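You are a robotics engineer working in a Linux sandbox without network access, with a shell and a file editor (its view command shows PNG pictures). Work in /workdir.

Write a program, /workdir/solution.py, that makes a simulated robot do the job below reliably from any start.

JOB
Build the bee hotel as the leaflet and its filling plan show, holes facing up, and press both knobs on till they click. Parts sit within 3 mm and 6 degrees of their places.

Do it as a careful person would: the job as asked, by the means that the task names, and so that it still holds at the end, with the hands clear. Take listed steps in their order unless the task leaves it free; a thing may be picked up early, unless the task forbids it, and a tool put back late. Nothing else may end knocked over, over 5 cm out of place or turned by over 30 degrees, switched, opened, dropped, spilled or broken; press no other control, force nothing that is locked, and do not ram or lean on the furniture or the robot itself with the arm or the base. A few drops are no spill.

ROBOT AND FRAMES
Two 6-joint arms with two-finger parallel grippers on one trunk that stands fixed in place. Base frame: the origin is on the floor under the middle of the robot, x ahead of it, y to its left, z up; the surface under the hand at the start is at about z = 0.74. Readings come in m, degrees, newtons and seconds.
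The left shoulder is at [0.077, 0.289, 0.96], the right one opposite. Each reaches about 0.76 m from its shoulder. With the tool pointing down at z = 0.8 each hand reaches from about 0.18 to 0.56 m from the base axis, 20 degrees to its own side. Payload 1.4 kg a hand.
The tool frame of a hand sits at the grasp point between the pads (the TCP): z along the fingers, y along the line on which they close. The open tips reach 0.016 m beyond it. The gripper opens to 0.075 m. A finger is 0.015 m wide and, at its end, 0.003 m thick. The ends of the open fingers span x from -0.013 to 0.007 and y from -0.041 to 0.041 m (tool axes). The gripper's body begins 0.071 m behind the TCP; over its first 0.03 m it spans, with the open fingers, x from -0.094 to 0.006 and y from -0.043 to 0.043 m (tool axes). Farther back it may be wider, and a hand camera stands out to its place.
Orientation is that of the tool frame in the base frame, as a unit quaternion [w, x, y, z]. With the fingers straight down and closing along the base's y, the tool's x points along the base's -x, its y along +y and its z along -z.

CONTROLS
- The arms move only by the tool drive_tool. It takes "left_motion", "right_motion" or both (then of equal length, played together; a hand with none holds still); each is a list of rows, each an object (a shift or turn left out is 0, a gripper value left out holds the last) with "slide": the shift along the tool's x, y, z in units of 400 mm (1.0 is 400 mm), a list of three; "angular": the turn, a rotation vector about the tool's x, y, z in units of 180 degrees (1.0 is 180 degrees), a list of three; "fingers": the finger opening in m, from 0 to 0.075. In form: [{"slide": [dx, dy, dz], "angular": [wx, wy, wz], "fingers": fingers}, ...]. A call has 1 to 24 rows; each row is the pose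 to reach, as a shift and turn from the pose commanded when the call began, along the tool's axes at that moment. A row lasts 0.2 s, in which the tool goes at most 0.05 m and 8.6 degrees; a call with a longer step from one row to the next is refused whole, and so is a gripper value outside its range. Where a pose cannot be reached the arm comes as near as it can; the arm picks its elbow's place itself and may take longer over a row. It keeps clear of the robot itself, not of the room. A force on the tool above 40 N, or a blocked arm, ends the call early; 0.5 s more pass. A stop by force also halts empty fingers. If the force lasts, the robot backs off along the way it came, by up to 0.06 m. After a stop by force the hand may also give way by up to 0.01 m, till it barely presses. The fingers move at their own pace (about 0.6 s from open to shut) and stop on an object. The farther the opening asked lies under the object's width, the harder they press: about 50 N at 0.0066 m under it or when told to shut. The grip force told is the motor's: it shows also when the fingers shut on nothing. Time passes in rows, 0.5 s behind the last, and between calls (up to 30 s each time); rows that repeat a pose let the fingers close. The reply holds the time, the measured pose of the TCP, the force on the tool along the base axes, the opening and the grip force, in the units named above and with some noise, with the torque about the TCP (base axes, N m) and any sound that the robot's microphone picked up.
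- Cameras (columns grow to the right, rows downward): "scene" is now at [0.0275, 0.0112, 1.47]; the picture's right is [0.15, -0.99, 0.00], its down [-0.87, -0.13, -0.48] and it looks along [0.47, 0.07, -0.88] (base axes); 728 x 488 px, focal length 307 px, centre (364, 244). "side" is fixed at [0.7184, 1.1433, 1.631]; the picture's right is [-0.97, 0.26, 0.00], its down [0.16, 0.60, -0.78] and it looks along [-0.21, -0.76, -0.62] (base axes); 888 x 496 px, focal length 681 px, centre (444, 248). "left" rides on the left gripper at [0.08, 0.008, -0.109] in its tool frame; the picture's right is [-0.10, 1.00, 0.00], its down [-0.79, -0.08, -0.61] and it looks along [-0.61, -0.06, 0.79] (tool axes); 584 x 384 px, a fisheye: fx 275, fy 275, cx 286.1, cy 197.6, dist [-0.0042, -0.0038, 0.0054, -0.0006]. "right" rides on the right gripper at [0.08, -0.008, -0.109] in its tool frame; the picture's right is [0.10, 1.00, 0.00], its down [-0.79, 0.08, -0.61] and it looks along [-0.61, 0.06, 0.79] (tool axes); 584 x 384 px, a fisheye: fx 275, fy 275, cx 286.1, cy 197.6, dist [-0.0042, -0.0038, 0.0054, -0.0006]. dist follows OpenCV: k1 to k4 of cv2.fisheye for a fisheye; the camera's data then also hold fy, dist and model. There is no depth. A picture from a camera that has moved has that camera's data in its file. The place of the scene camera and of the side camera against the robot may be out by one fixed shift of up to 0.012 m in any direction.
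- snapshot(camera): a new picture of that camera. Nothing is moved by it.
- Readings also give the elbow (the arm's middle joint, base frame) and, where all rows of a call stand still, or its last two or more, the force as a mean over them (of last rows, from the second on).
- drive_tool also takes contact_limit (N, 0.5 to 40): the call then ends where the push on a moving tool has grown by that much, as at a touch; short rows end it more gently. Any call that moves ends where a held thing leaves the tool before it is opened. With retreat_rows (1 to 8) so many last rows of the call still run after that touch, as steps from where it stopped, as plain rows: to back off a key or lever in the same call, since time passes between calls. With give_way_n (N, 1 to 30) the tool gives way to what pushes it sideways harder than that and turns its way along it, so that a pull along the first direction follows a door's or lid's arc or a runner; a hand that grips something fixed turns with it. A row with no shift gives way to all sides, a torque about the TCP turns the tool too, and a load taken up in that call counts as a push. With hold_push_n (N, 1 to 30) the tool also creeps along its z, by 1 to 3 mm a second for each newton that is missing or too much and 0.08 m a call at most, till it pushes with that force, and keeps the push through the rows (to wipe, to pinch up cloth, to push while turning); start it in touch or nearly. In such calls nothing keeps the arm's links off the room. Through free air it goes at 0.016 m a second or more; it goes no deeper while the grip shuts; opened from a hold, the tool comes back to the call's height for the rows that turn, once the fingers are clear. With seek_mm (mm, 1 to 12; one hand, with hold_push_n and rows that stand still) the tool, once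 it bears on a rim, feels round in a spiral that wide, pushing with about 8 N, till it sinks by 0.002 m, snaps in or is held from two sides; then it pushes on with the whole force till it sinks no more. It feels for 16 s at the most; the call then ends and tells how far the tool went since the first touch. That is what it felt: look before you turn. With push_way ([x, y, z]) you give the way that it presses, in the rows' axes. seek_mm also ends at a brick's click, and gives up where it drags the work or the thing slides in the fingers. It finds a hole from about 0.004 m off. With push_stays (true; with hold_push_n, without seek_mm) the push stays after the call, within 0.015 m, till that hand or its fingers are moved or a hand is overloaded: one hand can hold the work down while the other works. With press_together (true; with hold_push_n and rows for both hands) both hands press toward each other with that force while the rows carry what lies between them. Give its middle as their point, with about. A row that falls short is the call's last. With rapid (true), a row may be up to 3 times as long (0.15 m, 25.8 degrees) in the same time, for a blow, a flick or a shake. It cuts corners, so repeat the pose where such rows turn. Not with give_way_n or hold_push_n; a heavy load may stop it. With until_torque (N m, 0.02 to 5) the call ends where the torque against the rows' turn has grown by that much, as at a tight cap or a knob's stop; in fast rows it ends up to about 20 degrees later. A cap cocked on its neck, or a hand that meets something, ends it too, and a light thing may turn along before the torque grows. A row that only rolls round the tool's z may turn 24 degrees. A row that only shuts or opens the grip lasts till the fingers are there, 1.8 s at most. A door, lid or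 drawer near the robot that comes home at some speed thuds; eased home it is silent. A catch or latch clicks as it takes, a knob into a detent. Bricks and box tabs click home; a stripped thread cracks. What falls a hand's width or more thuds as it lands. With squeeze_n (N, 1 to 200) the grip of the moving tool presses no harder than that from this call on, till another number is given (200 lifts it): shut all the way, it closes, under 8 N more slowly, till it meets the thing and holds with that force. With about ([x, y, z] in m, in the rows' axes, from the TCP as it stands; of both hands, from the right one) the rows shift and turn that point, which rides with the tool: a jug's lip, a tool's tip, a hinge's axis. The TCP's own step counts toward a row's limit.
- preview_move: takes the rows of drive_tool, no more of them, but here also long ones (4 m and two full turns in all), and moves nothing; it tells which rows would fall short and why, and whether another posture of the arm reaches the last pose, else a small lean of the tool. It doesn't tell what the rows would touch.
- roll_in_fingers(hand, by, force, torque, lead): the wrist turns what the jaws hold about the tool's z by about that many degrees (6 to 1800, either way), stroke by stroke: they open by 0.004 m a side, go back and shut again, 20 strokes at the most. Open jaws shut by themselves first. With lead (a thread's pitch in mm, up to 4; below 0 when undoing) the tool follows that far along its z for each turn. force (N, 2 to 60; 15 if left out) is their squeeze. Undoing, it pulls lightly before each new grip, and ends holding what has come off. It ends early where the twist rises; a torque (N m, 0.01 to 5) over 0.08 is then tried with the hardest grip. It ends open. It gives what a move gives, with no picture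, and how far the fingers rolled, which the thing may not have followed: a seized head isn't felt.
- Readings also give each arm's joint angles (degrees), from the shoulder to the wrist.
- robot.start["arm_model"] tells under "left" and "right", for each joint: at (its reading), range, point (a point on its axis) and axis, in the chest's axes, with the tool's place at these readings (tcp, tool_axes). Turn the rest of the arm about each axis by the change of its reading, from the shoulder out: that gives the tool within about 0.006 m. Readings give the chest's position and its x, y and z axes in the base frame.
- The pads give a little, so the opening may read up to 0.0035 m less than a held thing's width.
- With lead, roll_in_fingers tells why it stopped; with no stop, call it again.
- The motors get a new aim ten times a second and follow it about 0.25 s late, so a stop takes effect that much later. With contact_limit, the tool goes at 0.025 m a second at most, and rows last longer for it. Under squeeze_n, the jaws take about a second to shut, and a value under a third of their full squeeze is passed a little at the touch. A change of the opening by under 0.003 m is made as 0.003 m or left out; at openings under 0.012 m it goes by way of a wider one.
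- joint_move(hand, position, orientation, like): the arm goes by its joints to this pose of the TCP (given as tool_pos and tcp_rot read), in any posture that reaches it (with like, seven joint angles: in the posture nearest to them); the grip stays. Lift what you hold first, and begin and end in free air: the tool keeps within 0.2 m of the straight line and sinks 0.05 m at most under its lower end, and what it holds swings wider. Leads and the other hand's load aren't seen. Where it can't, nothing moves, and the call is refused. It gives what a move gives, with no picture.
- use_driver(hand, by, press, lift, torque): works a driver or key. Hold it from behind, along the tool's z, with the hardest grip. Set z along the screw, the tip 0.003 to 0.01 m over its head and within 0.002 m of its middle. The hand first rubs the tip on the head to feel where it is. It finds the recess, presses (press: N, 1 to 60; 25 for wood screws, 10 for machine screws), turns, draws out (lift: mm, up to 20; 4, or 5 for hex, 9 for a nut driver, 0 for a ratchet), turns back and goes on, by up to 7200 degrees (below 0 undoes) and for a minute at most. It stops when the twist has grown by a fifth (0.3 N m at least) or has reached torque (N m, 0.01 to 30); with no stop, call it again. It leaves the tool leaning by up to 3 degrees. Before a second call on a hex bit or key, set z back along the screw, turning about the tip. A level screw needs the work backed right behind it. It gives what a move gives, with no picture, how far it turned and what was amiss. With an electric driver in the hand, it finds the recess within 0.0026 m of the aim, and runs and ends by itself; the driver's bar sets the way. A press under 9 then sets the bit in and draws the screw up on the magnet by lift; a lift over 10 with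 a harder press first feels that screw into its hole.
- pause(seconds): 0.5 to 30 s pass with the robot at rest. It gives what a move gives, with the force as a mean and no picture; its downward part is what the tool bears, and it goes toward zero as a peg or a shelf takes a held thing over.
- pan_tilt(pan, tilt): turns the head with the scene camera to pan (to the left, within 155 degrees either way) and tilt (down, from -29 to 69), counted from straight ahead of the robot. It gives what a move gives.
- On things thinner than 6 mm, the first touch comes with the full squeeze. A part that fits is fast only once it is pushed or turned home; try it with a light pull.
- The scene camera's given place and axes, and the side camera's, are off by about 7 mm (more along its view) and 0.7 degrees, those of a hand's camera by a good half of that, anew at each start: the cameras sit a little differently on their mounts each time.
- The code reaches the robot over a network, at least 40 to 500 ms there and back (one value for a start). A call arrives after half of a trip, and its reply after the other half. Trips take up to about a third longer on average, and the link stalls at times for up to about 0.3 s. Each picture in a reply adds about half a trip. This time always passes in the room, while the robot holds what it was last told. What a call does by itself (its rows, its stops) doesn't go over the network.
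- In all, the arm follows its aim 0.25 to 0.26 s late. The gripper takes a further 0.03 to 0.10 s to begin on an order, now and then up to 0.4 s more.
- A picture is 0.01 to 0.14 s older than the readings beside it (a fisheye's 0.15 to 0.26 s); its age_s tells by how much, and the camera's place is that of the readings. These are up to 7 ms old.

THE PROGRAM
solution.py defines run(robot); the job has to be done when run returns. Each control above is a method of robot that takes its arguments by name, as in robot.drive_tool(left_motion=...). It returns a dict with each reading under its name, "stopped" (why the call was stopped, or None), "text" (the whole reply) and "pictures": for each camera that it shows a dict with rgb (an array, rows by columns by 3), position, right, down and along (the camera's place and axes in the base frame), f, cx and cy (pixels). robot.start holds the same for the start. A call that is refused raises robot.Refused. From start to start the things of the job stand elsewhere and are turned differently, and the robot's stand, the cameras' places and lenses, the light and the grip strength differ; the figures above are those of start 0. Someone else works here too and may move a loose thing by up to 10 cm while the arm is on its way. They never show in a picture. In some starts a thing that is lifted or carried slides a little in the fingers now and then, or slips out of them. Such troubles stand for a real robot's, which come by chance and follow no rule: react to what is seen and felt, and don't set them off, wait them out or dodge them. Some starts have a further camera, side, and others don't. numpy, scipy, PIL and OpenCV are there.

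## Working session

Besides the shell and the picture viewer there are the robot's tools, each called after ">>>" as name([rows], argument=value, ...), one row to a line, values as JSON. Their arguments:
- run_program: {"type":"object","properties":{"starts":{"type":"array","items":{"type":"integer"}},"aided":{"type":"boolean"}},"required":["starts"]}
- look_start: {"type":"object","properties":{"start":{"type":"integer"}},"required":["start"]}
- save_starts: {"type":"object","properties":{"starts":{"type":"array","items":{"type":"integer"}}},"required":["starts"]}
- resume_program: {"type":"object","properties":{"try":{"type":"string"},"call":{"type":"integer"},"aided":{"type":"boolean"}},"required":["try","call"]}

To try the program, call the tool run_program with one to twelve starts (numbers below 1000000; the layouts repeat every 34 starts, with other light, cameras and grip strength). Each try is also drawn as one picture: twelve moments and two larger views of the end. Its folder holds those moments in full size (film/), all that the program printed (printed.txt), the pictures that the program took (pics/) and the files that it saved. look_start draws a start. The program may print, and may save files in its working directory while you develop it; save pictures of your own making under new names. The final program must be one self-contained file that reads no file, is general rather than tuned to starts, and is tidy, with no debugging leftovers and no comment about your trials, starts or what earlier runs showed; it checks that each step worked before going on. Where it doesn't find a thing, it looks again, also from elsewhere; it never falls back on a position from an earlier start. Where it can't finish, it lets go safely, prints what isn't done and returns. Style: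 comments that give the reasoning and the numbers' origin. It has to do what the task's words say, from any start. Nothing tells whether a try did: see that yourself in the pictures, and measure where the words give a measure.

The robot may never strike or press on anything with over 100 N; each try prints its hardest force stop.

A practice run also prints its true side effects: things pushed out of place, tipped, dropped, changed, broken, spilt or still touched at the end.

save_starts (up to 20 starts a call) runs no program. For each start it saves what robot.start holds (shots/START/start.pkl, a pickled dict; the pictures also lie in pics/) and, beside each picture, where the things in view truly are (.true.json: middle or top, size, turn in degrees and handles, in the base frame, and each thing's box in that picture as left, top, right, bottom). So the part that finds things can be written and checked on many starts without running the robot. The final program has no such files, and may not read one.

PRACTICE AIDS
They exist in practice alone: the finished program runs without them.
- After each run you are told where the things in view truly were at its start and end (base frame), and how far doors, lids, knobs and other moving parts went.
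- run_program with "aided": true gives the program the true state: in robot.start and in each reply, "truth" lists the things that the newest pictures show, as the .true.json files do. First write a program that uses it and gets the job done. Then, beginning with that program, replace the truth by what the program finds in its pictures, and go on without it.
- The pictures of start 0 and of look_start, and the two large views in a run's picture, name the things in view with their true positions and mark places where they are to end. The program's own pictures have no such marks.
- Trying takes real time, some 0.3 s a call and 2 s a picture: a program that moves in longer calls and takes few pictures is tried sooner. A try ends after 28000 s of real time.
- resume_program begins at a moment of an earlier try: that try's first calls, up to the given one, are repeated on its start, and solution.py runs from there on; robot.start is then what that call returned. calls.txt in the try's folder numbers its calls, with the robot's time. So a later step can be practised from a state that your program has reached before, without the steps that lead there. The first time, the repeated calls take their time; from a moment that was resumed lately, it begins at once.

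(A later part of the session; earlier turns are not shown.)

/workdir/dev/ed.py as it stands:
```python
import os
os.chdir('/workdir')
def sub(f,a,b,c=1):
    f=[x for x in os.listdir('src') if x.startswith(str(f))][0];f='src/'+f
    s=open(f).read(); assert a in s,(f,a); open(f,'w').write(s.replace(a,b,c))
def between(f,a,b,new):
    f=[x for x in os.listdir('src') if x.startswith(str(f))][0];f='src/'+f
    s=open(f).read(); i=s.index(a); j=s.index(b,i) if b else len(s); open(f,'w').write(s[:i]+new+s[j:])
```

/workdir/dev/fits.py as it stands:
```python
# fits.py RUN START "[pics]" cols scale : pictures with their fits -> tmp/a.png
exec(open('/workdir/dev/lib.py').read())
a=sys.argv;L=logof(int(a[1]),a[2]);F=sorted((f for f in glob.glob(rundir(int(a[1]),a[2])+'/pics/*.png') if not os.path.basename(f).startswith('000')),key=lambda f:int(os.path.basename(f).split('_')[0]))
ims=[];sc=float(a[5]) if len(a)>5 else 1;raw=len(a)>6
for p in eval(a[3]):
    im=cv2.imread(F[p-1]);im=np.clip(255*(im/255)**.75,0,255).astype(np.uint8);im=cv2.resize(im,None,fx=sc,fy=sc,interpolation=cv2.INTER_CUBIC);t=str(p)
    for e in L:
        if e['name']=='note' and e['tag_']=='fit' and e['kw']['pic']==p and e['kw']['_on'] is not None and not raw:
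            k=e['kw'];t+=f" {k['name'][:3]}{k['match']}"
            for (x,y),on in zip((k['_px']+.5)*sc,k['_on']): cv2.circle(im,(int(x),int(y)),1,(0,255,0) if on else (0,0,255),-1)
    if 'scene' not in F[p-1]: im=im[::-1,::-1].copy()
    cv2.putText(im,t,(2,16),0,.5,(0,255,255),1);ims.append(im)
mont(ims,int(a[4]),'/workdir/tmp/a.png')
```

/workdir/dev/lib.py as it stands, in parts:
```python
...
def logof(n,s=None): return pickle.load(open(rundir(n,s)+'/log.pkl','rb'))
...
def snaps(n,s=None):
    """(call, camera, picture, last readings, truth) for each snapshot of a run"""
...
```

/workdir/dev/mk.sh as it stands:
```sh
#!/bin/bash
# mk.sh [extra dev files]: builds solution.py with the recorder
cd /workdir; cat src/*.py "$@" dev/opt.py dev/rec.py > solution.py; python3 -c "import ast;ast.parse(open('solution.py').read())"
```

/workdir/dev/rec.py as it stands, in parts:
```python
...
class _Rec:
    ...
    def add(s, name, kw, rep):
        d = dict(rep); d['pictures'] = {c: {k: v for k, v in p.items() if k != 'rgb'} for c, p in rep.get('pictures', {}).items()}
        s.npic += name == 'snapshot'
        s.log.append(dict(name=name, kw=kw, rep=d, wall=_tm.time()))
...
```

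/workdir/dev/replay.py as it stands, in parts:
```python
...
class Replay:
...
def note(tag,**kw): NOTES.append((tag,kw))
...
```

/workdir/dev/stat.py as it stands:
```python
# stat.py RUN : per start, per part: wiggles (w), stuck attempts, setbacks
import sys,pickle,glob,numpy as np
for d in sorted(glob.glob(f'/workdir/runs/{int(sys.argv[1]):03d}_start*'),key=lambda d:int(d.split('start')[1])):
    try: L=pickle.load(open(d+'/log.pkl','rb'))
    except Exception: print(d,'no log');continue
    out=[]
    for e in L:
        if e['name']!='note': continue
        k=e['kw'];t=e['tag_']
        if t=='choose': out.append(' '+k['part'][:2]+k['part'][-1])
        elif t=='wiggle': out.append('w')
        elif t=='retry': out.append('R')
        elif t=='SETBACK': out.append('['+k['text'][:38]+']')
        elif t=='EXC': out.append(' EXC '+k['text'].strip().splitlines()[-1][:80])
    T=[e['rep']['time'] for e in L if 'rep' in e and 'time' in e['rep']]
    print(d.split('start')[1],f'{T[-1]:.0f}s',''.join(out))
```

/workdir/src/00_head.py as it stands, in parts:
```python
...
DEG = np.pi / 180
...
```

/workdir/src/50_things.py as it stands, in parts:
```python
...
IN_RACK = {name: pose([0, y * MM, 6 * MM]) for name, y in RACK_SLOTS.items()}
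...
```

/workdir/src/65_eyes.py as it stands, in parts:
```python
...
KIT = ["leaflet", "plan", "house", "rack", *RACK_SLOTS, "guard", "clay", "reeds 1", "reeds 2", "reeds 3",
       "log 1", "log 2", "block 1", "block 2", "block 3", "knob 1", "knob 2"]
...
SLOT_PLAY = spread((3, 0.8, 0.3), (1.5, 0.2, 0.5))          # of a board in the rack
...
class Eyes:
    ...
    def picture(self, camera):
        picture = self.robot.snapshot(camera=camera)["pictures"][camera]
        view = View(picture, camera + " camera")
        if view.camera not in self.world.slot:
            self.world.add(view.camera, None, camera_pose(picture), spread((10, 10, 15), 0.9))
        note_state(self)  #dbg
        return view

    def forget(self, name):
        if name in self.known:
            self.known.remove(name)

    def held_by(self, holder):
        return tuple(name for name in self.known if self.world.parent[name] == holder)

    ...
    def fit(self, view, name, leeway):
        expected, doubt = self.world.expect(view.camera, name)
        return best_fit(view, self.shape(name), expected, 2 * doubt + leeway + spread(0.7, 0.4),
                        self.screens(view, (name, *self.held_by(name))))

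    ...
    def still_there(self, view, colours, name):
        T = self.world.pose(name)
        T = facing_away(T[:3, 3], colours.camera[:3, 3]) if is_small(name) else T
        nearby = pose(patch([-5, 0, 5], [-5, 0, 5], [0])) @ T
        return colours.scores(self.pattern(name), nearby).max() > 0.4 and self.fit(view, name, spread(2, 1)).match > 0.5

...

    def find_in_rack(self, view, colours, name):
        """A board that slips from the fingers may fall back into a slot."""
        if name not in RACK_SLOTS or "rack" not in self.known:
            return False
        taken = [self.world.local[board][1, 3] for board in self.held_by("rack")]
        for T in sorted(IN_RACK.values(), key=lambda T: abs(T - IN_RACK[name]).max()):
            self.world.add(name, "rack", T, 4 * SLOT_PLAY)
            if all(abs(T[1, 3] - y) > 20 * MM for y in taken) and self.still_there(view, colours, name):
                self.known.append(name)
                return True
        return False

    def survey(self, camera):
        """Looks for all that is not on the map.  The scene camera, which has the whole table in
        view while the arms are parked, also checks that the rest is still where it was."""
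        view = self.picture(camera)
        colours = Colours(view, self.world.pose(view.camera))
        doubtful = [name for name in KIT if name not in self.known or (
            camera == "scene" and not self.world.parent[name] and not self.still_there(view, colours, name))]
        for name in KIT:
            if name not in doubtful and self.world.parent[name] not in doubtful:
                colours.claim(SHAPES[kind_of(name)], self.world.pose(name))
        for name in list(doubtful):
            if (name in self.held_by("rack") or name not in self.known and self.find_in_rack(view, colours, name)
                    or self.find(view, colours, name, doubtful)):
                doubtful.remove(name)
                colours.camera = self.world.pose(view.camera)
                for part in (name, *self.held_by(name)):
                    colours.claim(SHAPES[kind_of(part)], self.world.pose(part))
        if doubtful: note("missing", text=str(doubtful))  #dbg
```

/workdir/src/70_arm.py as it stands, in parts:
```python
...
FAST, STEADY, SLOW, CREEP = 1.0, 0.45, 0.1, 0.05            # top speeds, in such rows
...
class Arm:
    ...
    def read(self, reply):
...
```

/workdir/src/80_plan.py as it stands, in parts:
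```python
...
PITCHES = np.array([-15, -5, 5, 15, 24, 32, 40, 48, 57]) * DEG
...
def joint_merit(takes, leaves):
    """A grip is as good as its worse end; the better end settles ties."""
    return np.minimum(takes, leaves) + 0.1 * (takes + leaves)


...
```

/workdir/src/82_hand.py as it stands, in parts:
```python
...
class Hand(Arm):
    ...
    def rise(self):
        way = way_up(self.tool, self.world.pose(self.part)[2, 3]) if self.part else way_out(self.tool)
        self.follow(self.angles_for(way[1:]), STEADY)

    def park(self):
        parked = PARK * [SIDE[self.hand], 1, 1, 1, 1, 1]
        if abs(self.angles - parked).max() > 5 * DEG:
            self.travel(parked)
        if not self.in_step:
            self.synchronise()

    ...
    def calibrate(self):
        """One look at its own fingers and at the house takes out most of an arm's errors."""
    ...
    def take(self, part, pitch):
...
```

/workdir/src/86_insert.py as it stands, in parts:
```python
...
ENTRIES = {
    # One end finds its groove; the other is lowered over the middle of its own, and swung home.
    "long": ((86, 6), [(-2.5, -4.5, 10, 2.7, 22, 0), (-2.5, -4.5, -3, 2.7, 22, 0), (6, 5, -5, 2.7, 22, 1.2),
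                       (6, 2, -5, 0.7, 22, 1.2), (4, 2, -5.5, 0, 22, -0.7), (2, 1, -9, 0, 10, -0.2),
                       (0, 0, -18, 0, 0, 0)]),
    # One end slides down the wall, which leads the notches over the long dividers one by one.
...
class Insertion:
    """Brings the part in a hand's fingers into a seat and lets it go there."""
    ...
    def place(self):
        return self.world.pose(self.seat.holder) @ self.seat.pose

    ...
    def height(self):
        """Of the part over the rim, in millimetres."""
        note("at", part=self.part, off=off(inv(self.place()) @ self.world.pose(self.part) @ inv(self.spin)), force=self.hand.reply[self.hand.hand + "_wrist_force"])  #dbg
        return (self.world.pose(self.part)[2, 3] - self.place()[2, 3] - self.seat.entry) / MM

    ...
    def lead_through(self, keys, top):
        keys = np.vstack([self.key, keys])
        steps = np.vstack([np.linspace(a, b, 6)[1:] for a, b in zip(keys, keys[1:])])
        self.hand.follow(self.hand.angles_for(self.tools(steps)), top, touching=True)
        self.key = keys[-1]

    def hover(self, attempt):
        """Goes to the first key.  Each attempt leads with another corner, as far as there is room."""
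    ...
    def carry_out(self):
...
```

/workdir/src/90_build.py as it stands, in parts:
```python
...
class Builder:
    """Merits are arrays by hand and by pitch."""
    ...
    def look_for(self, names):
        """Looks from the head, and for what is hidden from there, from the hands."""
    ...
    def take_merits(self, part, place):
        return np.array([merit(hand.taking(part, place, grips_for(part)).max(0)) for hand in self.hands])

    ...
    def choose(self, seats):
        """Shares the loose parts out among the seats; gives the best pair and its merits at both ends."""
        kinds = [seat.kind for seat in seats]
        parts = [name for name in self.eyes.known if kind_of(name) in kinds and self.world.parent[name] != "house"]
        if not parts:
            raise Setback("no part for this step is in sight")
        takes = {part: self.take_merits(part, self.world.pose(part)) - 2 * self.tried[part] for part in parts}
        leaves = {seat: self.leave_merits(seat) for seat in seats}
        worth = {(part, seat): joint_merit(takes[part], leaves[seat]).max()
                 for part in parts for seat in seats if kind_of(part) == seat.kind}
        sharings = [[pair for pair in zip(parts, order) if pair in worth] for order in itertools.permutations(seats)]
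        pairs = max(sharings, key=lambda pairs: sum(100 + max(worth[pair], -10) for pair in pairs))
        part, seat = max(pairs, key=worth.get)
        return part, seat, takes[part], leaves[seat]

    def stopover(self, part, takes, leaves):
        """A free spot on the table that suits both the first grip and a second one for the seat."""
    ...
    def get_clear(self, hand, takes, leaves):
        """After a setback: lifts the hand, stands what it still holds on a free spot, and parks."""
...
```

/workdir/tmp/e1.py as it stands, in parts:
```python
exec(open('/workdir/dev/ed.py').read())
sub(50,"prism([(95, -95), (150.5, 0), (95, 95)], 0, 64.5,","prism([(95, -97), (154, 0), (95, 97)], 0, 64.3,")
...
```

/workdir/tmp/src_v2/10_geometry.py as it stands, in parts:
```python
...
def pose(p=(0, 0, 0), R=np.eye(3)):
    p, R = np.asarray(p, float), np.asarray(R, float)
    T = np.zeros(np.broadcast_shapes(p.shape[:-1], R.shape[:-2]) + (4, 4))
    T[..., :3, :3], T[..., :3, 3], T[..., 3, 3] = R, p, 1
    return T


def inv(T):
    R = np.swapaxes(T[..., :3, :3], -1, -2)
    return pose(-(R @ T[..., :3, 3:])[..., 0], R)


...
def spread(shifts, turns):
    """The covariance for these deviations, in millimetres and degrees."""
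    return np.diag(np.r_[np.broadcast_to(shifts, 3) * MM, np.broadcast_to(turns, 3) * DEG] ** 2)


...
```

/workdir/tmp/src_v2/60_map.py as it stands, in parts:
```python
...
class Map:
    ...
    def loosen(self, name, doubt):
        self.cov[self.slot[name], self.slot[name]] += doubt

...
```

```bash
cd /workdir && python3 - <<'EOF'
exec(open('/workdir/dev/ed.py').read())
sub(65,'''    def find_in_rack(self, view, colours, name):''','''    def find_in_rack(self, view, name):''')
sub(65,'''and self.still_there(view, colours, name):
                self.known.append(name)''','''and self.fit(view, name, 0).match > 0.7:
                self.known.append(name)''')
sub(65,"self.find_in_rack(view, colours, name)","self.find_in_rack(view, name)")
sub(90,'''        takes = {part: self.take''','''        # One that is stuck in the house comes out first.
        parts = [part for part in parts if np.linalg.norm(self.world.between("house", part)[0][:2, 3]) < 0.12] or parts
        takes = {part: self.take''')
EOF
cat > dev/x_entry.py <<'EOF'


VARIANTS = {"long": [ENTRIES["long"][1],
    [(-2.5, -4.5, 10, 2.7, 16, 0), (-2.5, -4.5, -2.5, 2.7, 16, 0), (6, 5, -5, 2.7, 16, 1.2), (6, 2, -5, 0.7, 16, 1.2), (4, 2, -5.5, 0, 16, -0.7), (2, 1, -9, 0, 8, -0.2), (0, 0, -18, 0, 0, 0)],
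    [(-2.5, -4.5, 10, 3.5, 22, 0), (-2.5, -4.5, -3, 3.5, 22, 0), (8, 6, -5, 3.5, 22, 1.5), (8, 3, -7, 3.5, 16, 1.5), (7, 2, -7, 1.3, 16, 1.5), (6, 2, -8, 0.5, 16, -1.0), (3, 1, -11, 0, 7, -0.2), (0, 0, -18, 0, 0, 0)]],
    "short": [ENTRIES["short"][1], [(-3, 0, 10, 3, 0, 0), (-3, 0, -5, 3, 0, 0), (4, 0, -7, 3, 0, 0), (2, 0, -12, 0, 0, 0), (0, 0, -20, 0, 0, 0)]]}


def run(robot):
    b = Builder(robot); rng = np.random.default_rng(int(robot.start["left_tool_pos"][0] * 1e4))
    for h in b.hands: h.park()
    robot.pan_tilt(pan=0, tilt=60); b.look_for(KIT)
    while b.uncalibrated:
        b.uncalibrated[0].calibrate(); b.uncalibrated.pop(0).park()
    for title, N in (("long dividers", 18), ("short dividers", 8)):
        seats = b.steps[title]
        for last in (0, 1):
            empty = [s for s in seats if not s.filled]
            if not empty: break
            try:
                b.look_for(["house"])
                part, seat, takes, leaves = b.choose(empty)
                m = joint_merit(takes, leaves); c = np.unravel_index(m.argmax(), m.shape); hand = b.hands[c[0]]
                note("choose", part=part, hand=c[0], pitch=PITCHES[c[1]] / DEG, take=takes[c], leave=leaves[c])
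                hand.take(part, c[1])
                for trial in range(N // 2):
                    V = VARIANTS[seat.kind]; ins = Insertion(hand, seat); v = trial % len(V)
                    d = rng.normal(size=6) * [.7, .7, .7, .3, .3, .3]
                    ins.keys = np.array(V[v]) + d
                    if ins.hover(trial // len(V)):
                        ins.height(); ins.lead_through(ins.keys[1:], CREEP)
                        h = ins.height()
                        if h < -12 and seat.kind == "short":
                            ins.lead_through([d + [0, 0, -42, 0, 0, 0]], SLOW); h = ins.height()
                        note("trial", kind=seat.kind, v=v, h=float(h), d=d, sides=ins.sides, off=off(inv(ins.place()) @ b.world.pose(part) @ inv(ins.spin)))
                    b.world.loosen("house", spread((1, 1, 0), (0, 0, 0.5)))
                    hand.rise()
                Insertion(hand, seat).carry_out(); hand.park()
            except Setback as e:
                note("SETBACK", text=str(e)); print(e)
                b.get_clear(hand, np.where(m == m[c], 14, -99), leaves)
        if not all(s.filled for s in seats): return
EOF
dev/mk.sh dev/x_entry.py
cat > tmp/t.py <<'EOF'
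exec(open('/workdir/dev/replay.py').read().split("if __name__")[0])
def off(T): return 0
# offline: the planner and the rack search on a logged state
def builder_at(n,s,pic):
    L=logof(n,s);st=[e['kw'] for e in L if e['name']=='note' and e['tag_']=='state' and e['kw']['_pic']==pic][0]
    R=Replay(n,s);b=Builder(R);b.world.__dict__.update(st['_w']);b.world.cov=b.world.cov.astype(float);b.eyes.known=list(st['_known']);x=snaps(n,s)[pic-1]
    R.snapshot=lambda camera:{'pictures':{camera:x[2]}}
    return b
if __name__=='__main__':
    print([x for x in enumerate([c for _,c,*_ in snaps(13,48)],1) if x[1]=='scene'][:8])
    b=builder_at(13,48,9);print('long 2' in b.eyes.known);b.eyes.forget('long 2');b.eyes.forget('short 1');t=time.time();b.eyes.survey('scene');print(time.time()-t,b.eyes.held_by('rack'))
    for s,pic in ((54,4),(47,4)):
        b=builder_at(13,s,pic);t=time.time();part,seat,takes,leaves=b.choose(b.steps['long dividers']);print(part,time.time()-t,takes.round(0),leaves.round(0),sep='\n')
        for p in ('long 1','long 2'): print(p,b.take_merits(p,b.world.pose(p)).round(0).tolist())
        t=time.time();w,spot,there=b.stopover(part,takes,leaves);print(w,spot.pose[:3,3],time.time()-t)
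    b=builder_at(13,54,max(i for i,c in enumerate([c for _,c,*_ in snaps(13,54)],1) if c=='scene' and i<30));print(b.eyes.held_by('rack'));v=b.eyes.picture('scene')
    for T in IN_RACK.values():
        for n in ('long 1','short 1'):
            old=b.world.parent[n],b.world.local[n];b.world.add(n,'rack',T,4*SLOT_PLAY);print(n,T[1,3],round(b.eyes.fit(v,n,0).match,2),end='; ');b.world.add(n,*old,spread(1,1))
EOF
python3 tmp/t.py
```

```text
[(1, 'scene'), (4, 'scene'), (9, 'scene'), (17, 'scene'), (21, 'scene'), (25, 'scene'), (29, 'scene'), (36, 'scene')]
False
1.523000955581665 ('long 1', 'short 2', 'long 2', 'short 1')
long 2
0.3135261535644531
[[-13. -13. -13. -12. -13. -13.   3.  -0. -21.]
 [ 13.  13.  14.  14.  14.  13.  13.  11.   7.]]
[[-12. -13.  11.   5.   1.  -7.  -7.  -4. -10.]
 [ -6.  -8.  10.   5.   1.  -7.  -7.  -4. -10.]]
long 1 [[-15.0, -13.0, -13.0, -12.0, -13.0, -1.0, 13.0, 6.0, -1.0], [13.0, 13.0, 14.0, 14.0, 14.0, 13.0, 13.0, 11.0, 7.0]]
long 2 [[-13.0, -13.0, -13.0, -12.0, -13.0, -13.0, 3.0, -0.0, -21.0], [13.0, 13.0, 14.0, 14.0, 14.0, 13.0, 13.0, 11.0, 7.0]]
13.933980455587541 [0.27 0.05 0.74] 0.059853315353393555
long 2
0.2857944965362549
[[-15. -13. -12.  -7.  14.  13.  13.  -4. -21.]
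 [ 13.  13.  14.  14.   9.   6.   4.   3. -27.]]
[[ -8.   4.  14.   5.   1.  -7.  -7.  -4. -10.]
 [-20.   2.  14.   5.   1.  -7.  -7.  -4. -10.]]
long 1 [[-14.0, -13.0, -12.0, 3.0, 4.0, 3.0, 3.0, 3.0, 3.0], [3.0, 3.0, 4.0, 3.0, -2.0, -2.0, -5.0, -6.0, -5.0]]
long 2 [[-15.0, -13.0, -12.0, -7.0, 14.0, 13.0, 13.0, -4.0, -21.0], [13.0, 13.0, 14.0, 14.0, 9.0, 6.0, 4.0, 3.0, -27.0]]
13.73 [0.42 0.5  0.74] 0.036034345626831055
('short 1',)
long 1 -0.0645 0.3; short 1 -0.0645 0.31; long 1 -0.021500000000000002 0.47; short 1 -0.021500000000000002 0.51; long 1 0.021500000000000002 0.36; short 1 0.021500000000000002 0.86; long 1 0.0645 0.33; short 1 0.0645 0.39; 
```

>>> run_program(starts=[81,61,77,59,73,80])

```text
start 81: the program ran to its end; ended at 558 s after 148 calls; force stops 0; side effects: none; picture: runs/015_start81/film.png
truly, at the start (base frame, m): long divider middle [0.191, -0.205, 0.776], turned -100.0 degrees; short divider middle [0.276, -0.22, 0.776], turned -100.0 degrees; long divider middle [0.234, -0.212, 0.776], turned -100.0 degrees; short divider middle [0.318, -0.228, 0.776], turned -100.0 degrees; drilled block middle [0.4, -0.151, 0.782], turned -1.0 degrees; clay block middle [0.603, 0.304, 0.782], turned 98.0 degrees; drilled block middle [0.49, -0.368, 0.782], turned 42.0 degrees; reed bundle middle [0.527, -0.292, 0.782], turned 90.0 degrees; drilled log middle [0.401, -0.294, 0.783], turned -16.0 degrees; reed bundle middle [0.355, -0.412, 0.782], turned -156.0 degrees; drilled log middle [0.544, 0.439, 0.783], turned -176.0 degrees; reed bundle middle [0.524, -0.206, 0.782], turned 34.0 degrees; drilled block middle [0.43, 0.595, 0.782], turned 7.0 degrees; bird guard middle [0.317, 0.302, 0.754], turned -89.0 degrees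; red knob middle [0.243, 0.503, 0.751], turned -116.0 degrees; red knob middle [0.388, 0.472, 0.751], turned 132.0 degrees
truly, at the end (base frame, m): long divider middle [0.191, -0.205, 0.776], turned -100.0 degrees; short divider middle [0.276, -0.22, 0.776], turned -100.0 degrees; long divider middle [0.331, 0.05, 0.778], turned -90.0 degrees; short divider middle [0.318, -0.228, 0.776], turned -100.0 degrees; drilled block middle [0.4, -0.151, 0.782], turned -1.0 degrees; clay block middle [0.603, 0.304, 0.782], turned 98.0 degrees; drilled block middle [0.49, -0.368, 0.782], turned 42.0 degrees; reed bundle middle [0.527, -0.292, 0.782], turned 90.0 degrees; drilled log middle [0.401, -0.294, 0.783], turned -16.0 degrees; reed bundle middle [0.355, -0.412, 0.782], turned -156.0 degrees; drilled log middle [0.544, 0.439, 0.783], turned -176.0 degrees; reed bundle middle [0.524, -0.206, 0.782], turned 34.0 degrees; drilled block middle [0.43, 0.595, 0.782], turned 7.0 degrees; bird guard middle [0.317, 0.302, 0.754], turned -89.0 degrees; red knob middle [0.243, 0.503, 0.751], turned -116.0 degrees; red knob middle [0.388, 0.472, 0.751], turned 132.0 degrees
the right arm's move was cut short (out of reach)

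start 61: the program ran to its end; ended at 1897 s after 472 calls; force stops 0; side effects: bh long0 is still touched; picture: runs/015_start61/film.png
truly, at the start (base frame, m): long divider middle [0.204, -0.222, 0.776], turned -94.0 degrees; short divider middle [0.289, -0.228, 0.776], turned -94.0 degrees; long divider middle [0.247, -0.225, 0.776], turned -94.0 degrees; short divider middle [0.332, -0.231, 0.776], turned -94.0 degrees; drilled block middle [0.388, -0.397, 0.782], turned -65.0 degrees; clay block middle [0.47, 0.332, 0.782], turned 147.0 degrees; drilled block middle [0.294, -0.36, 0.782], turned -101.0 degrees; reed bundle middle [0.415, -0.148, 0.782], turned -31.0 degrees; drilled log middle [0.202, 0.018, 0.783], turned -46.0 degrees; reed bundle middle [0.417, -0.29, 0.782], turned -67.0 degrees; drilled log middle [0.43, 0.562, 0.783], turned 178.0 degrees; reed bundle middle [0.511, -0.203, 0.782], turned -171.0 degrees; drilled block middle [0.481, 0.454, 0.782], turned -85.0 degrees; bird guard middle [0.293, 0.318, 0.754], turned -94.0 degrees; red knob middle [0.206, 0.493, 0.751], turned 76.0 degrees; red knob middle [0.409, 0.502, 0.751], turned 130.0 degrees
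truly, at the end (base frame, m): long divider middle [0.418, -0.507, 0.907], turned 150.0 degrees; short divider middle [0.289, -0.228, 0.776], turned -94.0 degrees; long divider middle [0.331, 0.05, 0.778], turned -90.0 degrees; short divider middle [0.332, -0.231, 0.776], turned -94.0 degrees; drilled block middle [0.388, -0.397, 0.782], turned -65.0 degrees; clay block middle [0.47, 0.332, 0.782], turned 147.0 degrees; drilled block middle [0.294, -0.36, 0.782], turned -101.0 degrees; reed bundle middle [0.415, -0.148, 0.782], turned -31.0 degrees; drilled log middle [0.202, 0.018, 0.783], turned -46.0 degrees; reed bundle middle [0.417, -0.29, 0.782], turned -67.0 degrees; drilled log middle [0.43, 0.562, 0.783], turned 178.0 degrees; reed bundle middle [0.511, -0.203, 0.782], turned -171.0 degrees; drilled block middle [0.481, 0.454, 0.782], turned -85.0 degrees; bird guard middle [0.293, 0.318, 0.754], turned -94.0 degrees; red knob middle [0.206, 0.493, 0.751], turned 76.0 degrees; red knob middle [0.409, 0.502, 0.751], turned 130.0 degrees
long 1 does not go in
long 1 does not go in
long 1 does not go in
long 1 does not go in

start 77: the program ran to its end; ended at 1133 s after 318 calls; force stops 0; side effects: none; picture: runs/015_start77/film.png
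truly, at the start (base frame, m): long divider middle [0.205, -0.397, 0.776], turned -75.0 degrees; short divider middle [0.289, -0.375, 0.776], turned -75.0 degrees; long divider middle [0.247, -0.386, 0.776], turned -75.0 degrees; short divider middle [0.33, -0.364, 0.776], turned -75.0 degrees; drilled block middle [0.543, -0.38, 0.782], turned -99.0 degrees; clay block middle [0.212, -0.133, 0.782], turned -55.0 degrees; drilled block middle [0.396, -0.536, 0.782], turned -123.0 degrees; reed bundle middle [0.319, -0.561, 0.782], turned -144.0 degrees; drilled log middle [0.189, -0.239, 0.783], turned 77.0 degrees; reed bundle middle [0.44, -0.412, 0.782], turned -162.0 degrees; drilled log middle [0.439, 0.083, 0.783], turned 41.0 degrees; reed bundle middle [0.421, -0.299, 0.782], turned -99.0 degrees; drilled block middle [0.53, 0.276, 0.782], turned -20.0 degrees; bird guard middle [0.268, 0.201, 0.754], turned -97.0 degrees; red knob middle [0.521, 0.112, 0.751], turned 69.0 degrees; red knob middle [0.37, 0.371, 0.751], turned -168.0 degrees
truly, at the end (base frame, m): long divider middle [0.205, -0.397, 0.776], turned -75.0 degrees; short divider middle [0.288, -0.375, 0.776], turned -75.0 degrees; long divider middle [0.331, -0.1, 0.778], turned 90.0 degrees; short divider middle [0.33, -0.364, 0.776], turned -75.0 degrees; drilled block middle [0.543, -0.38, 0.782], turned -99.0 degrees; clay block middle [0.212, -0.133, 0.782], turned -55.0 degrees; drilled block middle [0.396, -0.536, 0.782], turned -123.0 degrees; reed bundle middle [0.319, -0.561, 0.782], turned -144.0 degrees; drilled log middle [0.189, -0.239, 0.783], turned 77.0 degrees; reed bundle middle [0.44, -0.412, 0.782], turned -162.0 degrees; drilled log middle [0.439, 0.083, 0.783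], turned 41.0 degrees; reed bundle middle [0.421, -0.299, 0.782], turned -99.0 degrees; drilled block middle [0.53, 0.276, 0.782], turned -20.0 degrees; bird guard middle [0.268, 0.201, 0.754], turned -97.0 degrees; red knob middle [0.521, 0.112, 0.751], turned 69.0 degrees; red knob middle [0.37, 0.371, 0.751], turned -168.0 degrees
long 2 does not go in

start 59: the program ran to its end; ended at 1441 s after 415 calls; force stops 0; side effects: none; picture: runs/015_start59/film.png
truly, at the start (base frame, m): long divider middle [0.206, -0.29, 0.776], turned -90.0 degrees; short divider middle [0.292, -0.29, 0.776], turned -90.0 degrees; long divider middle [0.249, -0.29, 0.776], turned -90.0 degrees; short divider middle [0.335, -0.29, 0.776], turned -90.0 degrees; drilled block middle [0.396, -0.339, 0.782], turned 10.0 degrees; clay block middle [0.496, 0.179, 0.782], turned -145.0 degrees; drilled block middle [0.214, -0.045, 0.782], turned 75.0 degrees; reed bundle middle [0.487, -0.298, 0.782], turned -140.0 degrees; drilled log middle [0.217, -0.131, 0.783], turned 147.0 degrees; reed bundle middle [0.422, -0.193, 0.782], turned 97.0 degrees; drilled log middle [0.535, 0.345, 0.783], turned -125.0 degrees; reed bundle middle [0.507, -0.188, 0.782], turned -114.0 degrees; drilled block middle [0.454, 0.293, 0.782], turned 172.0 degrees; bird guard middle [0.285, 0.284, 0.754], turned -70.0 degrees; red knob middle [0.471, 0.391, 0.751], turned -90.0 degrees; red knob middle [0.207, 0.5, 0.751], turned 143.0 degrees
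truly, at the end (base frame, m): long divider middle [0.389, 0.0, 0.778], turned 90.0 degrees; short divider middle [0.36, 0.03, 0.778], turned 0.0 degrees; long divider middle [0.331, 0.0, 0.778], turned -90.0 degrees; short divider middle [0.361, -0.029, 0.778], turned -180.0 degrees; drilled block middle [0.424, -0.431, 0.782], turned 8.0 degrees; clay block middle [0.496, 0.179, 0.782], turned -145.0 degrees; drilled block middle [0.214, -0.045, 0.782], turned 75.0 degrees; reed bundle middle [0.487, -0.298, 0.782], turned -140.0 degrees; drilled log middle [0.217, -0.131, 0.783], turned 147.0 degrees; reed bundle middle [0.422, -0.193, 0.782], turned 97.0 degrees; drilled log middle [0.535, 0.345, 0.783], turned -125.0 degrees; reed bundle middle [0.507, -0.188, 0.782], turned -114.0 degrees; drilled block middle [0.454, 0.293, 0.782], turned 172.0 degrees; bird guard middle [0.285, 0.284, 0.754], turned -70.0 degrees; red knob middle [0.471, 0.391, 0.751], turned -90.0 degrees; red knob middle [0.207, 0.5, 0.751], turned 143.0 degrees

start 73: the program ran to its end; ended at 1591 s after 450 calls; force stops 0; side effects: none; picture: runs/015_start73/film.png
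truly, at the start (base frame, m): long divider middle [0.287, -0.17, 0.776], turned -84.0 degrees; short divider middle [0.373, -0.161, 0.776], turned -84.0 degrees; long divider middle [0.33, -0.165, 0.776], turned -84.0 degrees; short divider middle [0.415, -0.157, 0.776], turned -84.0 degrees; drilled block middle [0.517, -0.28, 0.782], turned 6.0 degrees; clay block middle [0.618, 0.36, 0.782], turned 166.0 degrees; drilled block middle [0.502, -0.198, 0.782], turned -87.0 degrees; reed bundle middle [0.431, -0.364, 0.782], turned 108.0 degrees; drilled log middle [0.62, -0.243, 0.783], turned -163.0 degrees; reed bundle middle [0.631, -0.17, 0.782], turned -18.0 degrees; drilled log middle [0.631, 0.568, 0.783], turned -17.0 degrees; reed bundle middle [0.493, -0.1, 0.782], turned -69.0 degrees; drilled block middle [0.422, 0.556, 0.782], turned 142.0 degrees; bird guard middle [0.363, 0.364, 0.754], turned -84.0 degrees; red knob middle [0.526, 0.347, 0.751], turned -55.0 degrees; red knob middle [0.327, 0.602, 0.751], turned -2.0 degrees
truly, at the end (base frame, m): long divider middle [0.488, 0.099, 0.778], turned -90.0 degrees; short divider middle [0.458, 0.128, 0.778], turned 0.0 degrees; long divider middle [0.43, 0.099, 0.778], turned -90.0 degrees; short divider middle [0.459, 0.069, 0.778], turned -180.0 degrees; drilled block middle [0.517, -0.28, 0.782], turned 6.0 degrees; clay block middle [0.618, 0.36, 0.782], turned 166.0 degrees; drilled block middle [0.502, -0.198, 0.782], turned -87.0 degrees; reed bundle middle [0.431, -0.364, 0.782], turned 108.0 degrees; drilled log middle [0.62, -0.243, 0.783], turned -163.0 degrees; reed bundle middle [0.631, -0.17, 0.782], turned -18.0 degrees; drilled log middle [0.631, 0.568, 0.783], turned -17.0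 degrees; reed bundle middle [0.493, -0.1, 0.782], turned -69.0 degrees; drilled block middle [0.422, 0.556, 0.782], turned 142.0 degrees; bird guard middle [0.363, 0.364, 0.754], turned -84.0 degrees; red knob middle [0.526, 0.347, 0.751], turned -55.0 degrees; red knob middle [0.327, 0.602, 0.751], turned -2.0 degrees

start 80: the program ran to its end; ended at 2118 s after 528 calls; force stops 0; side effects: bh long0 is still touched; picture: runs/015_start80/film.png
truly, at the start (base frame, m): long divider middle [0.232, -0.237, 0.776], turned -86.0 degrees; short divider middle [0.318, -0.231, 0.776], turned -86.0 degrees; long divider middle [0.275, -0.234, 0.776], turned -86.0 degrees; short divider middle [0.361, -0.229, 0.776], turned -86.0 degrees; drilled block middle [0.583, -0.419, 0.782], turned 26.0 degrees; clay block middle [0.499, 0.218, 0.782], turned 61.0 degrees; drilled block middle [0.292, -0.462, 0.782], turned -2.0 degrees; reed bundle middle [0.59, -0.199, 0.782], turned -53.0 degrees; drilled log middle [0.363, -0.484, 0.783], turned 123.0 degrees; reed bundle middle [0.586, -0.311, 0.782], turned 96.0 degrees; drilled log middle [0.529, 0.329, 0.783], turned 102.0 degrees; reed bundle middle [0.416, -0.364, 0.782], turned -141.0 degrees; drilled block middle [0.687, 0.408, 0.782], turned -39.0 degrees; bird guard middle [0.317, 0.287, 0.754], turned -99.0 degrees; red knob middle [0.52, 0.434, 0.751], turned 156.0 degrees; red knob middle [0.576, 0.239, 0.751], turned -148.0 degrees
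truly, at the end (base frame, m): long divider middle [0.521, -0.148, 0.913], turned -161.0 degrees; short divider middle [0.318, -0.232, 0.776], turned -86.0 degrees; long divider middle [0.381, 0.001, 0.778], turned 90.0 degrees; short divider middle [0.361, -0.229, 0.776], turned -86.0 degrees; drilled block middle [0.583, -0.419, 0.782], turned 26.0 degrees; clay block middle [0.499, 0.218, 0.782], turned 61.0 degrees; drilled block middle [0.292, -0.462, 0.782], turned -2.0 degrees; reed bundle middle [0.59, -0.199, 0.782], turned -53.0 degrees; drilled log middle [0.363, -0.484, 0.783], turned 123.0 degrees; reed bundle middle [0.586, -0.311, 0.782], turned 96.0 degrees; drilled log middle [0.529, 0.329, 0.783], turned 102.0 degrees; reed bundle middle [0.416, -0.364, 0.782], turned -141.0 degrees; drilled block middle [0.687, 0.408, 0.782], turned -39.0 degrees; bird guard middle [0.317, 0.287, 0.754], turned -99.0 degrees; red knob middle [0.52, 0.434, 0.751], turned 156.0 degrees; red knob middle [0.576, 0.239, 0.751], turned -148.0 degrees
long 1 does not go in
long 1 does not go in
long 1 does not go in
long 1 does not go in
```

```bash
cd /workdir && python3 dev/stat.py 15 | cut -c1-200; cat > tmp/trials.py <<'EOF'
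import sys,pickle,glob,numpy as np,collections
np.set_printoptions(precision=1,suppress=True,linewidth=200)
R=collections.defaultdict(list)
for d in sorted(glob.glob(f'/workdir/runs/{int(sys.argv[1]):03d}_*')):
    out=[]
    for e in pickle.load(open(d+'/log.pkl','rb')):
        if e['name']=='note' and e['tag_']=='choose': out.append('|')
        if e['name']=='note' and e['tag_']=='trial':
            k=e['kw'];ok=k['h']<(-13 if k['kind']=='long' else -36);R[k['kind'],k['v']].append(ok);out.append(f"{'abcde'[k['v']]}{k['h']:.0f}" if not ok else 'ABCDE'[k['v']])
    print(d[-2:],' '.join(out))
print({k:f'{sum(v)}/{len(v)}' for k,v in R.items()})
EOF
python3 tmp/trials.py 15
```

```text
59 1441s  lo2wwRw lo1wwR sh2 sh1
61 1897s  lo2w lo1wwRwwRwwRwwR[long 1 does not go in]wwRwwRwwRwwRwwRwwRwwRwwRwwRwwRwwRwwR
73 1590s  lo1ww lo2wwRwwRw sh1 sh2
77 1133s  lo2wwRwwRwwRwwR[long 2 does not go in] lo2w
80 2118s  lo2wwR lo1wwRwwRwwRwwR[long 1 does not go in]wwRwwRwwRwwRwwRwwRwwRwwRwwRwwRwwRwwR
81 558s  lo2 lo1[the right arm's move was cut short (ou]
59 | A B c-5 A B C a-4 b-3 c-6 | A B C a1 B C a-1 B C | A b-31 A B | A b4 A b1
61 | a-3 B c-5 A B C A B c-5 | A B C A b1 c2 a4 b5 c7
73 | a-5 B c-4 A B C A b-4 c-3 | a-6 b-6 c-6 A B C a-6 b-4 c-4 | A B A B | A B A B
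77 | a-11 b-10 c-12 a-12 b-12 c-12 a-11 b-11 c-11 | A B C A b-6 c-7 a-8 b-7 c-8
80 | A b-5 c-6 A B C A B C | a-5 b-4 c-4 a-4 b-3 c-4 a-2 b-1 c4
81 | A B C a-4 B C A b-5 C |
{('long', 0): '17/33', ('long', 1): '17/33', ('long', 2): '14/33', ('short', 0): '8/8', ('short', 1): '5/8'}
```

```bash
cd /workdir && for s in 77 80; do python3 dev/show.py 15 $s 20 200 at,hover | grep -E 'trial|grip|p[0-9]+r|choose' | sed 's/kind=long //' | cut -c1-150 | awk '/p[0-9]+r/{l=$3" "$4; next} {print $0, l}' | head -21; done
```

```text
25 grip long 2 width=11.3 [-0.6 -0.7 -0.3 0.0 0.0 0.2] rack:0.76 long2:0.96
37 trial v=0 h=-10.7 d=[-0.7 -0.6 -0.2 0.1 0.6 0.2] sides=(-1, 1) [-2.6 0.4 49.3 -1.2 0.6 -0.3] long2:0.69 house:0.97
46 trial v=1 h=-10.0 d=[0.4 0.4 0.8 -0.7 0.1 -0.1] sides=(1, 1) [0.7 0.9 50.0 -0.8 -0.4 -0.1] long2:0.75 house:0.98
58 trial v=2 h=-11.9 d=[-1.1 0.1 0.0 0.1 0.2 -0.1] sides=(-1, 1) [-2.9 1.4 48.1 -0.4 0.9 0.1] long2:0.72 house:0.98
70 trial v=0 h=-11.5 d=[-0.0 0.3 -0.1 -0.1 0.5 -0.2] sides=(-1, 1) [-2.8 1.5 48.5 -0.6 0.6 0.1] long2:0.69 house:0.97
79 trial v=1 h=-11.6 d=[-0.0 -0.4 0.1 0.2 -0.6 0.5] sides=(1, 1) [-0.2 -0.2 48.4 -0.1 0.3 0.2] long2:0.77 house:0.95
90 trial v=2 h=-11.6 d=[0.8 -0.0 1.1 0.1 -0.1 -0.1] sides=(1, 1) [1.5 0.0 48.4 -0.2 0.2 -0.3] long2:0.78 house:0.93
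100 trial v=0 h=-11.1 d=[1.0 -1.1 -0.9 -0.2 0.1 -0.3] sides=(1, 1) [1.0 0.7 48.9 -0.7 0.1 -0.1] long2:0.80 house:0.97
109 trial v=1 h=-11.4 d=[-0.2 -0.2 0.5 0.0 0.3 0.1] sides=(1, 1) [-0.5 1.2 48.6 -0.5 0.3 -0.1] long2:0.72 house:0.95
120 trial v=2 h=-10.7 d=[-0.9 -0.3 0.3 -0.1 0.2 -0.3] sides=(1, 1) [-0.6 1.8 49.3 -0.7 0.0 -0.5] long2:0.80 house:0.95
197 choose long 2 hand=1 pitch=5.0 take=10.0 leave=13.7 long2:0.94 
26 grip long 2 width=11.3 [-1.0 0.0 -0.1 -0.1 -0.0 -0.1] rack:0.78 long2:0.94
39 trial v=0 h=-18.3 d=[0.2 1.4 -0.9 0.0 0.9 0.3] sides=(-1, 1) [-0.2 0.9 41.7 -1.0 0.1 -0.2] long2:0.79 house:0.97
49 trial v=1 h=-5.4 d=[0.3 0.2 0.3 0.3 -0.4 0.0] sides=(-1, 1) [-6.4 0.4 54.6 -0.7 0.7 -0.2] long2:0.86 house:0.96
61 trial v=2 h=-6.1 d=[-0.2 -0.7 1.5 0.0 0.1 -0.1] sides=(-1, 1) [-6.7 -0.5 53.9 -1.1 1.4 0.0] long2:0.83 house:0.97
72 trial v=0 h=-18.4 d=[-0.6 0.4 -1.7 0.1 -0.2 -0.8] sides=(1, 1) [-0.3 1.0 41.6 -0.0 -0.1 -0.5] long2:0.83 house:0.97
82 trial v=1 h=-17.5 d=[0.4 0.6 -0.6 0.6 -0.3 -0.3] sides=(1, 1) [0.3 1.6 42.5 0.1 0.9 -0.4] long2:0.83 house:0.95
95 trial v=2 h=-18.6 d=[-0.5 0.0 -0.0 -0.3 -0.2 -0.0] sides=(-1, 1) [-0.3 1.6 41.4 0.6 0.4 -0.1] long2:0.82 house:0.97
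107 trial v=0 h=-17.2 d=[0.2 -0.5 0.8 0.2 -0.2 -0.0] sides=(-1, 1) [-0.7 0.9 42.8 0.4 -0.2 0.3] long2:0.67* house:0.97
117 trial v=1 h=-18.1 d=[-0.4 1.2 -1.0 0.1 0.2 0.1] sides=(-1, 1) [-0.1 1.5 41.9 -0.1 -0.2 0.1] long2:0.81 house:0.95
129 trial v=2 h=-16.9 d=[0.7 0.1 0.0 0.1 0.1 0.0] sides=(-1, 1) [-0.8 0.8 43.1 -0.3 -0.0 -0.0] long2:0.84 house:0.97
167 choose long 1 hand=1 pitch=5.0 take=13.6 leave=9.1 house:0.93 long2:0.85
174 grip long 1 width=11.3 [-0.2 0.2 0.4 0.1 -0.2 -0.2] rack:0.81 long1:0.80
188 trial v=0 h=-4.6 d=[0.3 -0.3 -0.6 -0.1 -0.1 0.2] sides=(1, 1) [5.8 -3.2 55.4 -0.8 -1.8 0.2] long1:0.79 house:0.88
200 trial v=1 h=-3.9 d=[-0.2 -0.9 1.3 -0.0 0.4 0.1] sides=(1, 1) [3.8 -3.1 56.1 -1.0 -1.5 0.0] long1:0.80 house:0.89
```

```bash
cd /workdir && python3 dev/show.py 15 77 20 50 | cut -c1-130; python3 dev/show.py 15 80 174 202 | cut -c1-130
```

```text
21 p5r rack:0.78 long2:0.94 reeds1:0.87 reeds3:0.92 block2:0.84
23 p6r rack:0.76 long2:0.96 block3:0.82
25 grip long 2 width=11.3 [-0.6 -0.7 -0.3 0.0 0.0 0.2]
29 p7r long2:0.71* house:0.96
29 hover sides=(-1, 1) room=29.8
31 p8r long2:0.69 house:0.97
31 at long 2 [4.6 -4.4 76.1 -22.6 -3.0 -0.5] force=[3.3 2.9 -0.3]
37 at long 2 [-2.6 0.4 49.3 -1.2 0.6 -0.3] force=[-5.1 -2.9 3.3]
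37 trial kind=long v=0 h=-10.7 d=[-0.7 -0.6 -0.2 0.1 0.6 0.2] sides=(-1, 1) [-2.6 0.4 49.3 -1.2 0.6 -0.3]
40 p9r long2:0.71 house:0.94
40 hover sides=(1, 1) room=29.6
42 p10r long2:0.75 house:0.98
42 at long 2 [-0.9 -3.3 76.0 -16.2 1.8 0.4] force=[7.8 6.8 -0.9]
46 at long 2 [0.7 0.9 50.0 -0.8 -0.4 -0.1] force=[-5.8 -1.1 3.1]
46 trial kind=long v=1 h=-10.0 d=[0.4 0.4 0.8 -0.7 0.1 -0.1] sides=(1, 1) [0.7 0.9 50.0 -0.8 -0.4 -0.1]
49 p11r long2:0.75* house:0.95
49 hover sides=(-1, 1) room=28.5
174 grip long 1 width=11.3 [-0.2 0.2 0.4 0.1 -0.2 -0.2]
178 p33r long1:0.69 house:0.91
178 hover sides=(1, 1) room=15.6
181 p34r long1:0.79 house:0.88
181 at long 1 [-1.5 -5.1 76.0 -21.3 2.3 0.8] force=[4.7 5.1 0.0]
188 at long 1 [5.8 -3.2 55.4 -0.8 -1.8 0.2] force=[-8.6 -5.4 2.4]
188 trial kind=long v=0 h=-4.6 d=[0.3 -0.3 -0.6 -0.1 -0.1 0.2] sides=(1, 1) [5.8 -3.2 55.4 -0.8 -1.8 0.2]
191 p35r long1:0.73 house:0.91
191 hover sides=(1, 1) room=17.2
194 p36r long1:0.80 house:0.89
194 at long 1 [-2.3 -7.3 77.8 -16.2 2.3 0.3] force=[6.0 5.0 -0.2]
200 at long 1 [3.8 -3.1 56.1 -1.0 -1.5 0.0] force=[0.6 0.7 3.0]
200 trial kind=long v=1 h=-3.9 d=[-0.2 -0.9 1.3 -0.0 0.4 0.1] sides=(1, 1) [3.8 -3.1 56.1 -1.0 -1.5 0.0]
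```

```bash
cd /workdir && python3 dev/fits.py 15 77 "[7,8]" 2 1.4 && cp tmp/a.png tmp/b.png && python3 dev/fits.py 15 80 "[33,34]" 2 1.4 && python3 -c "
import cv2,numpy as np
cv2.imwrite('tmp/a.png',np.vstack([cv2.imread('tmp/b.png'),cv2.imread('tmp/a.png')]))"
```

```text
(no output)
```

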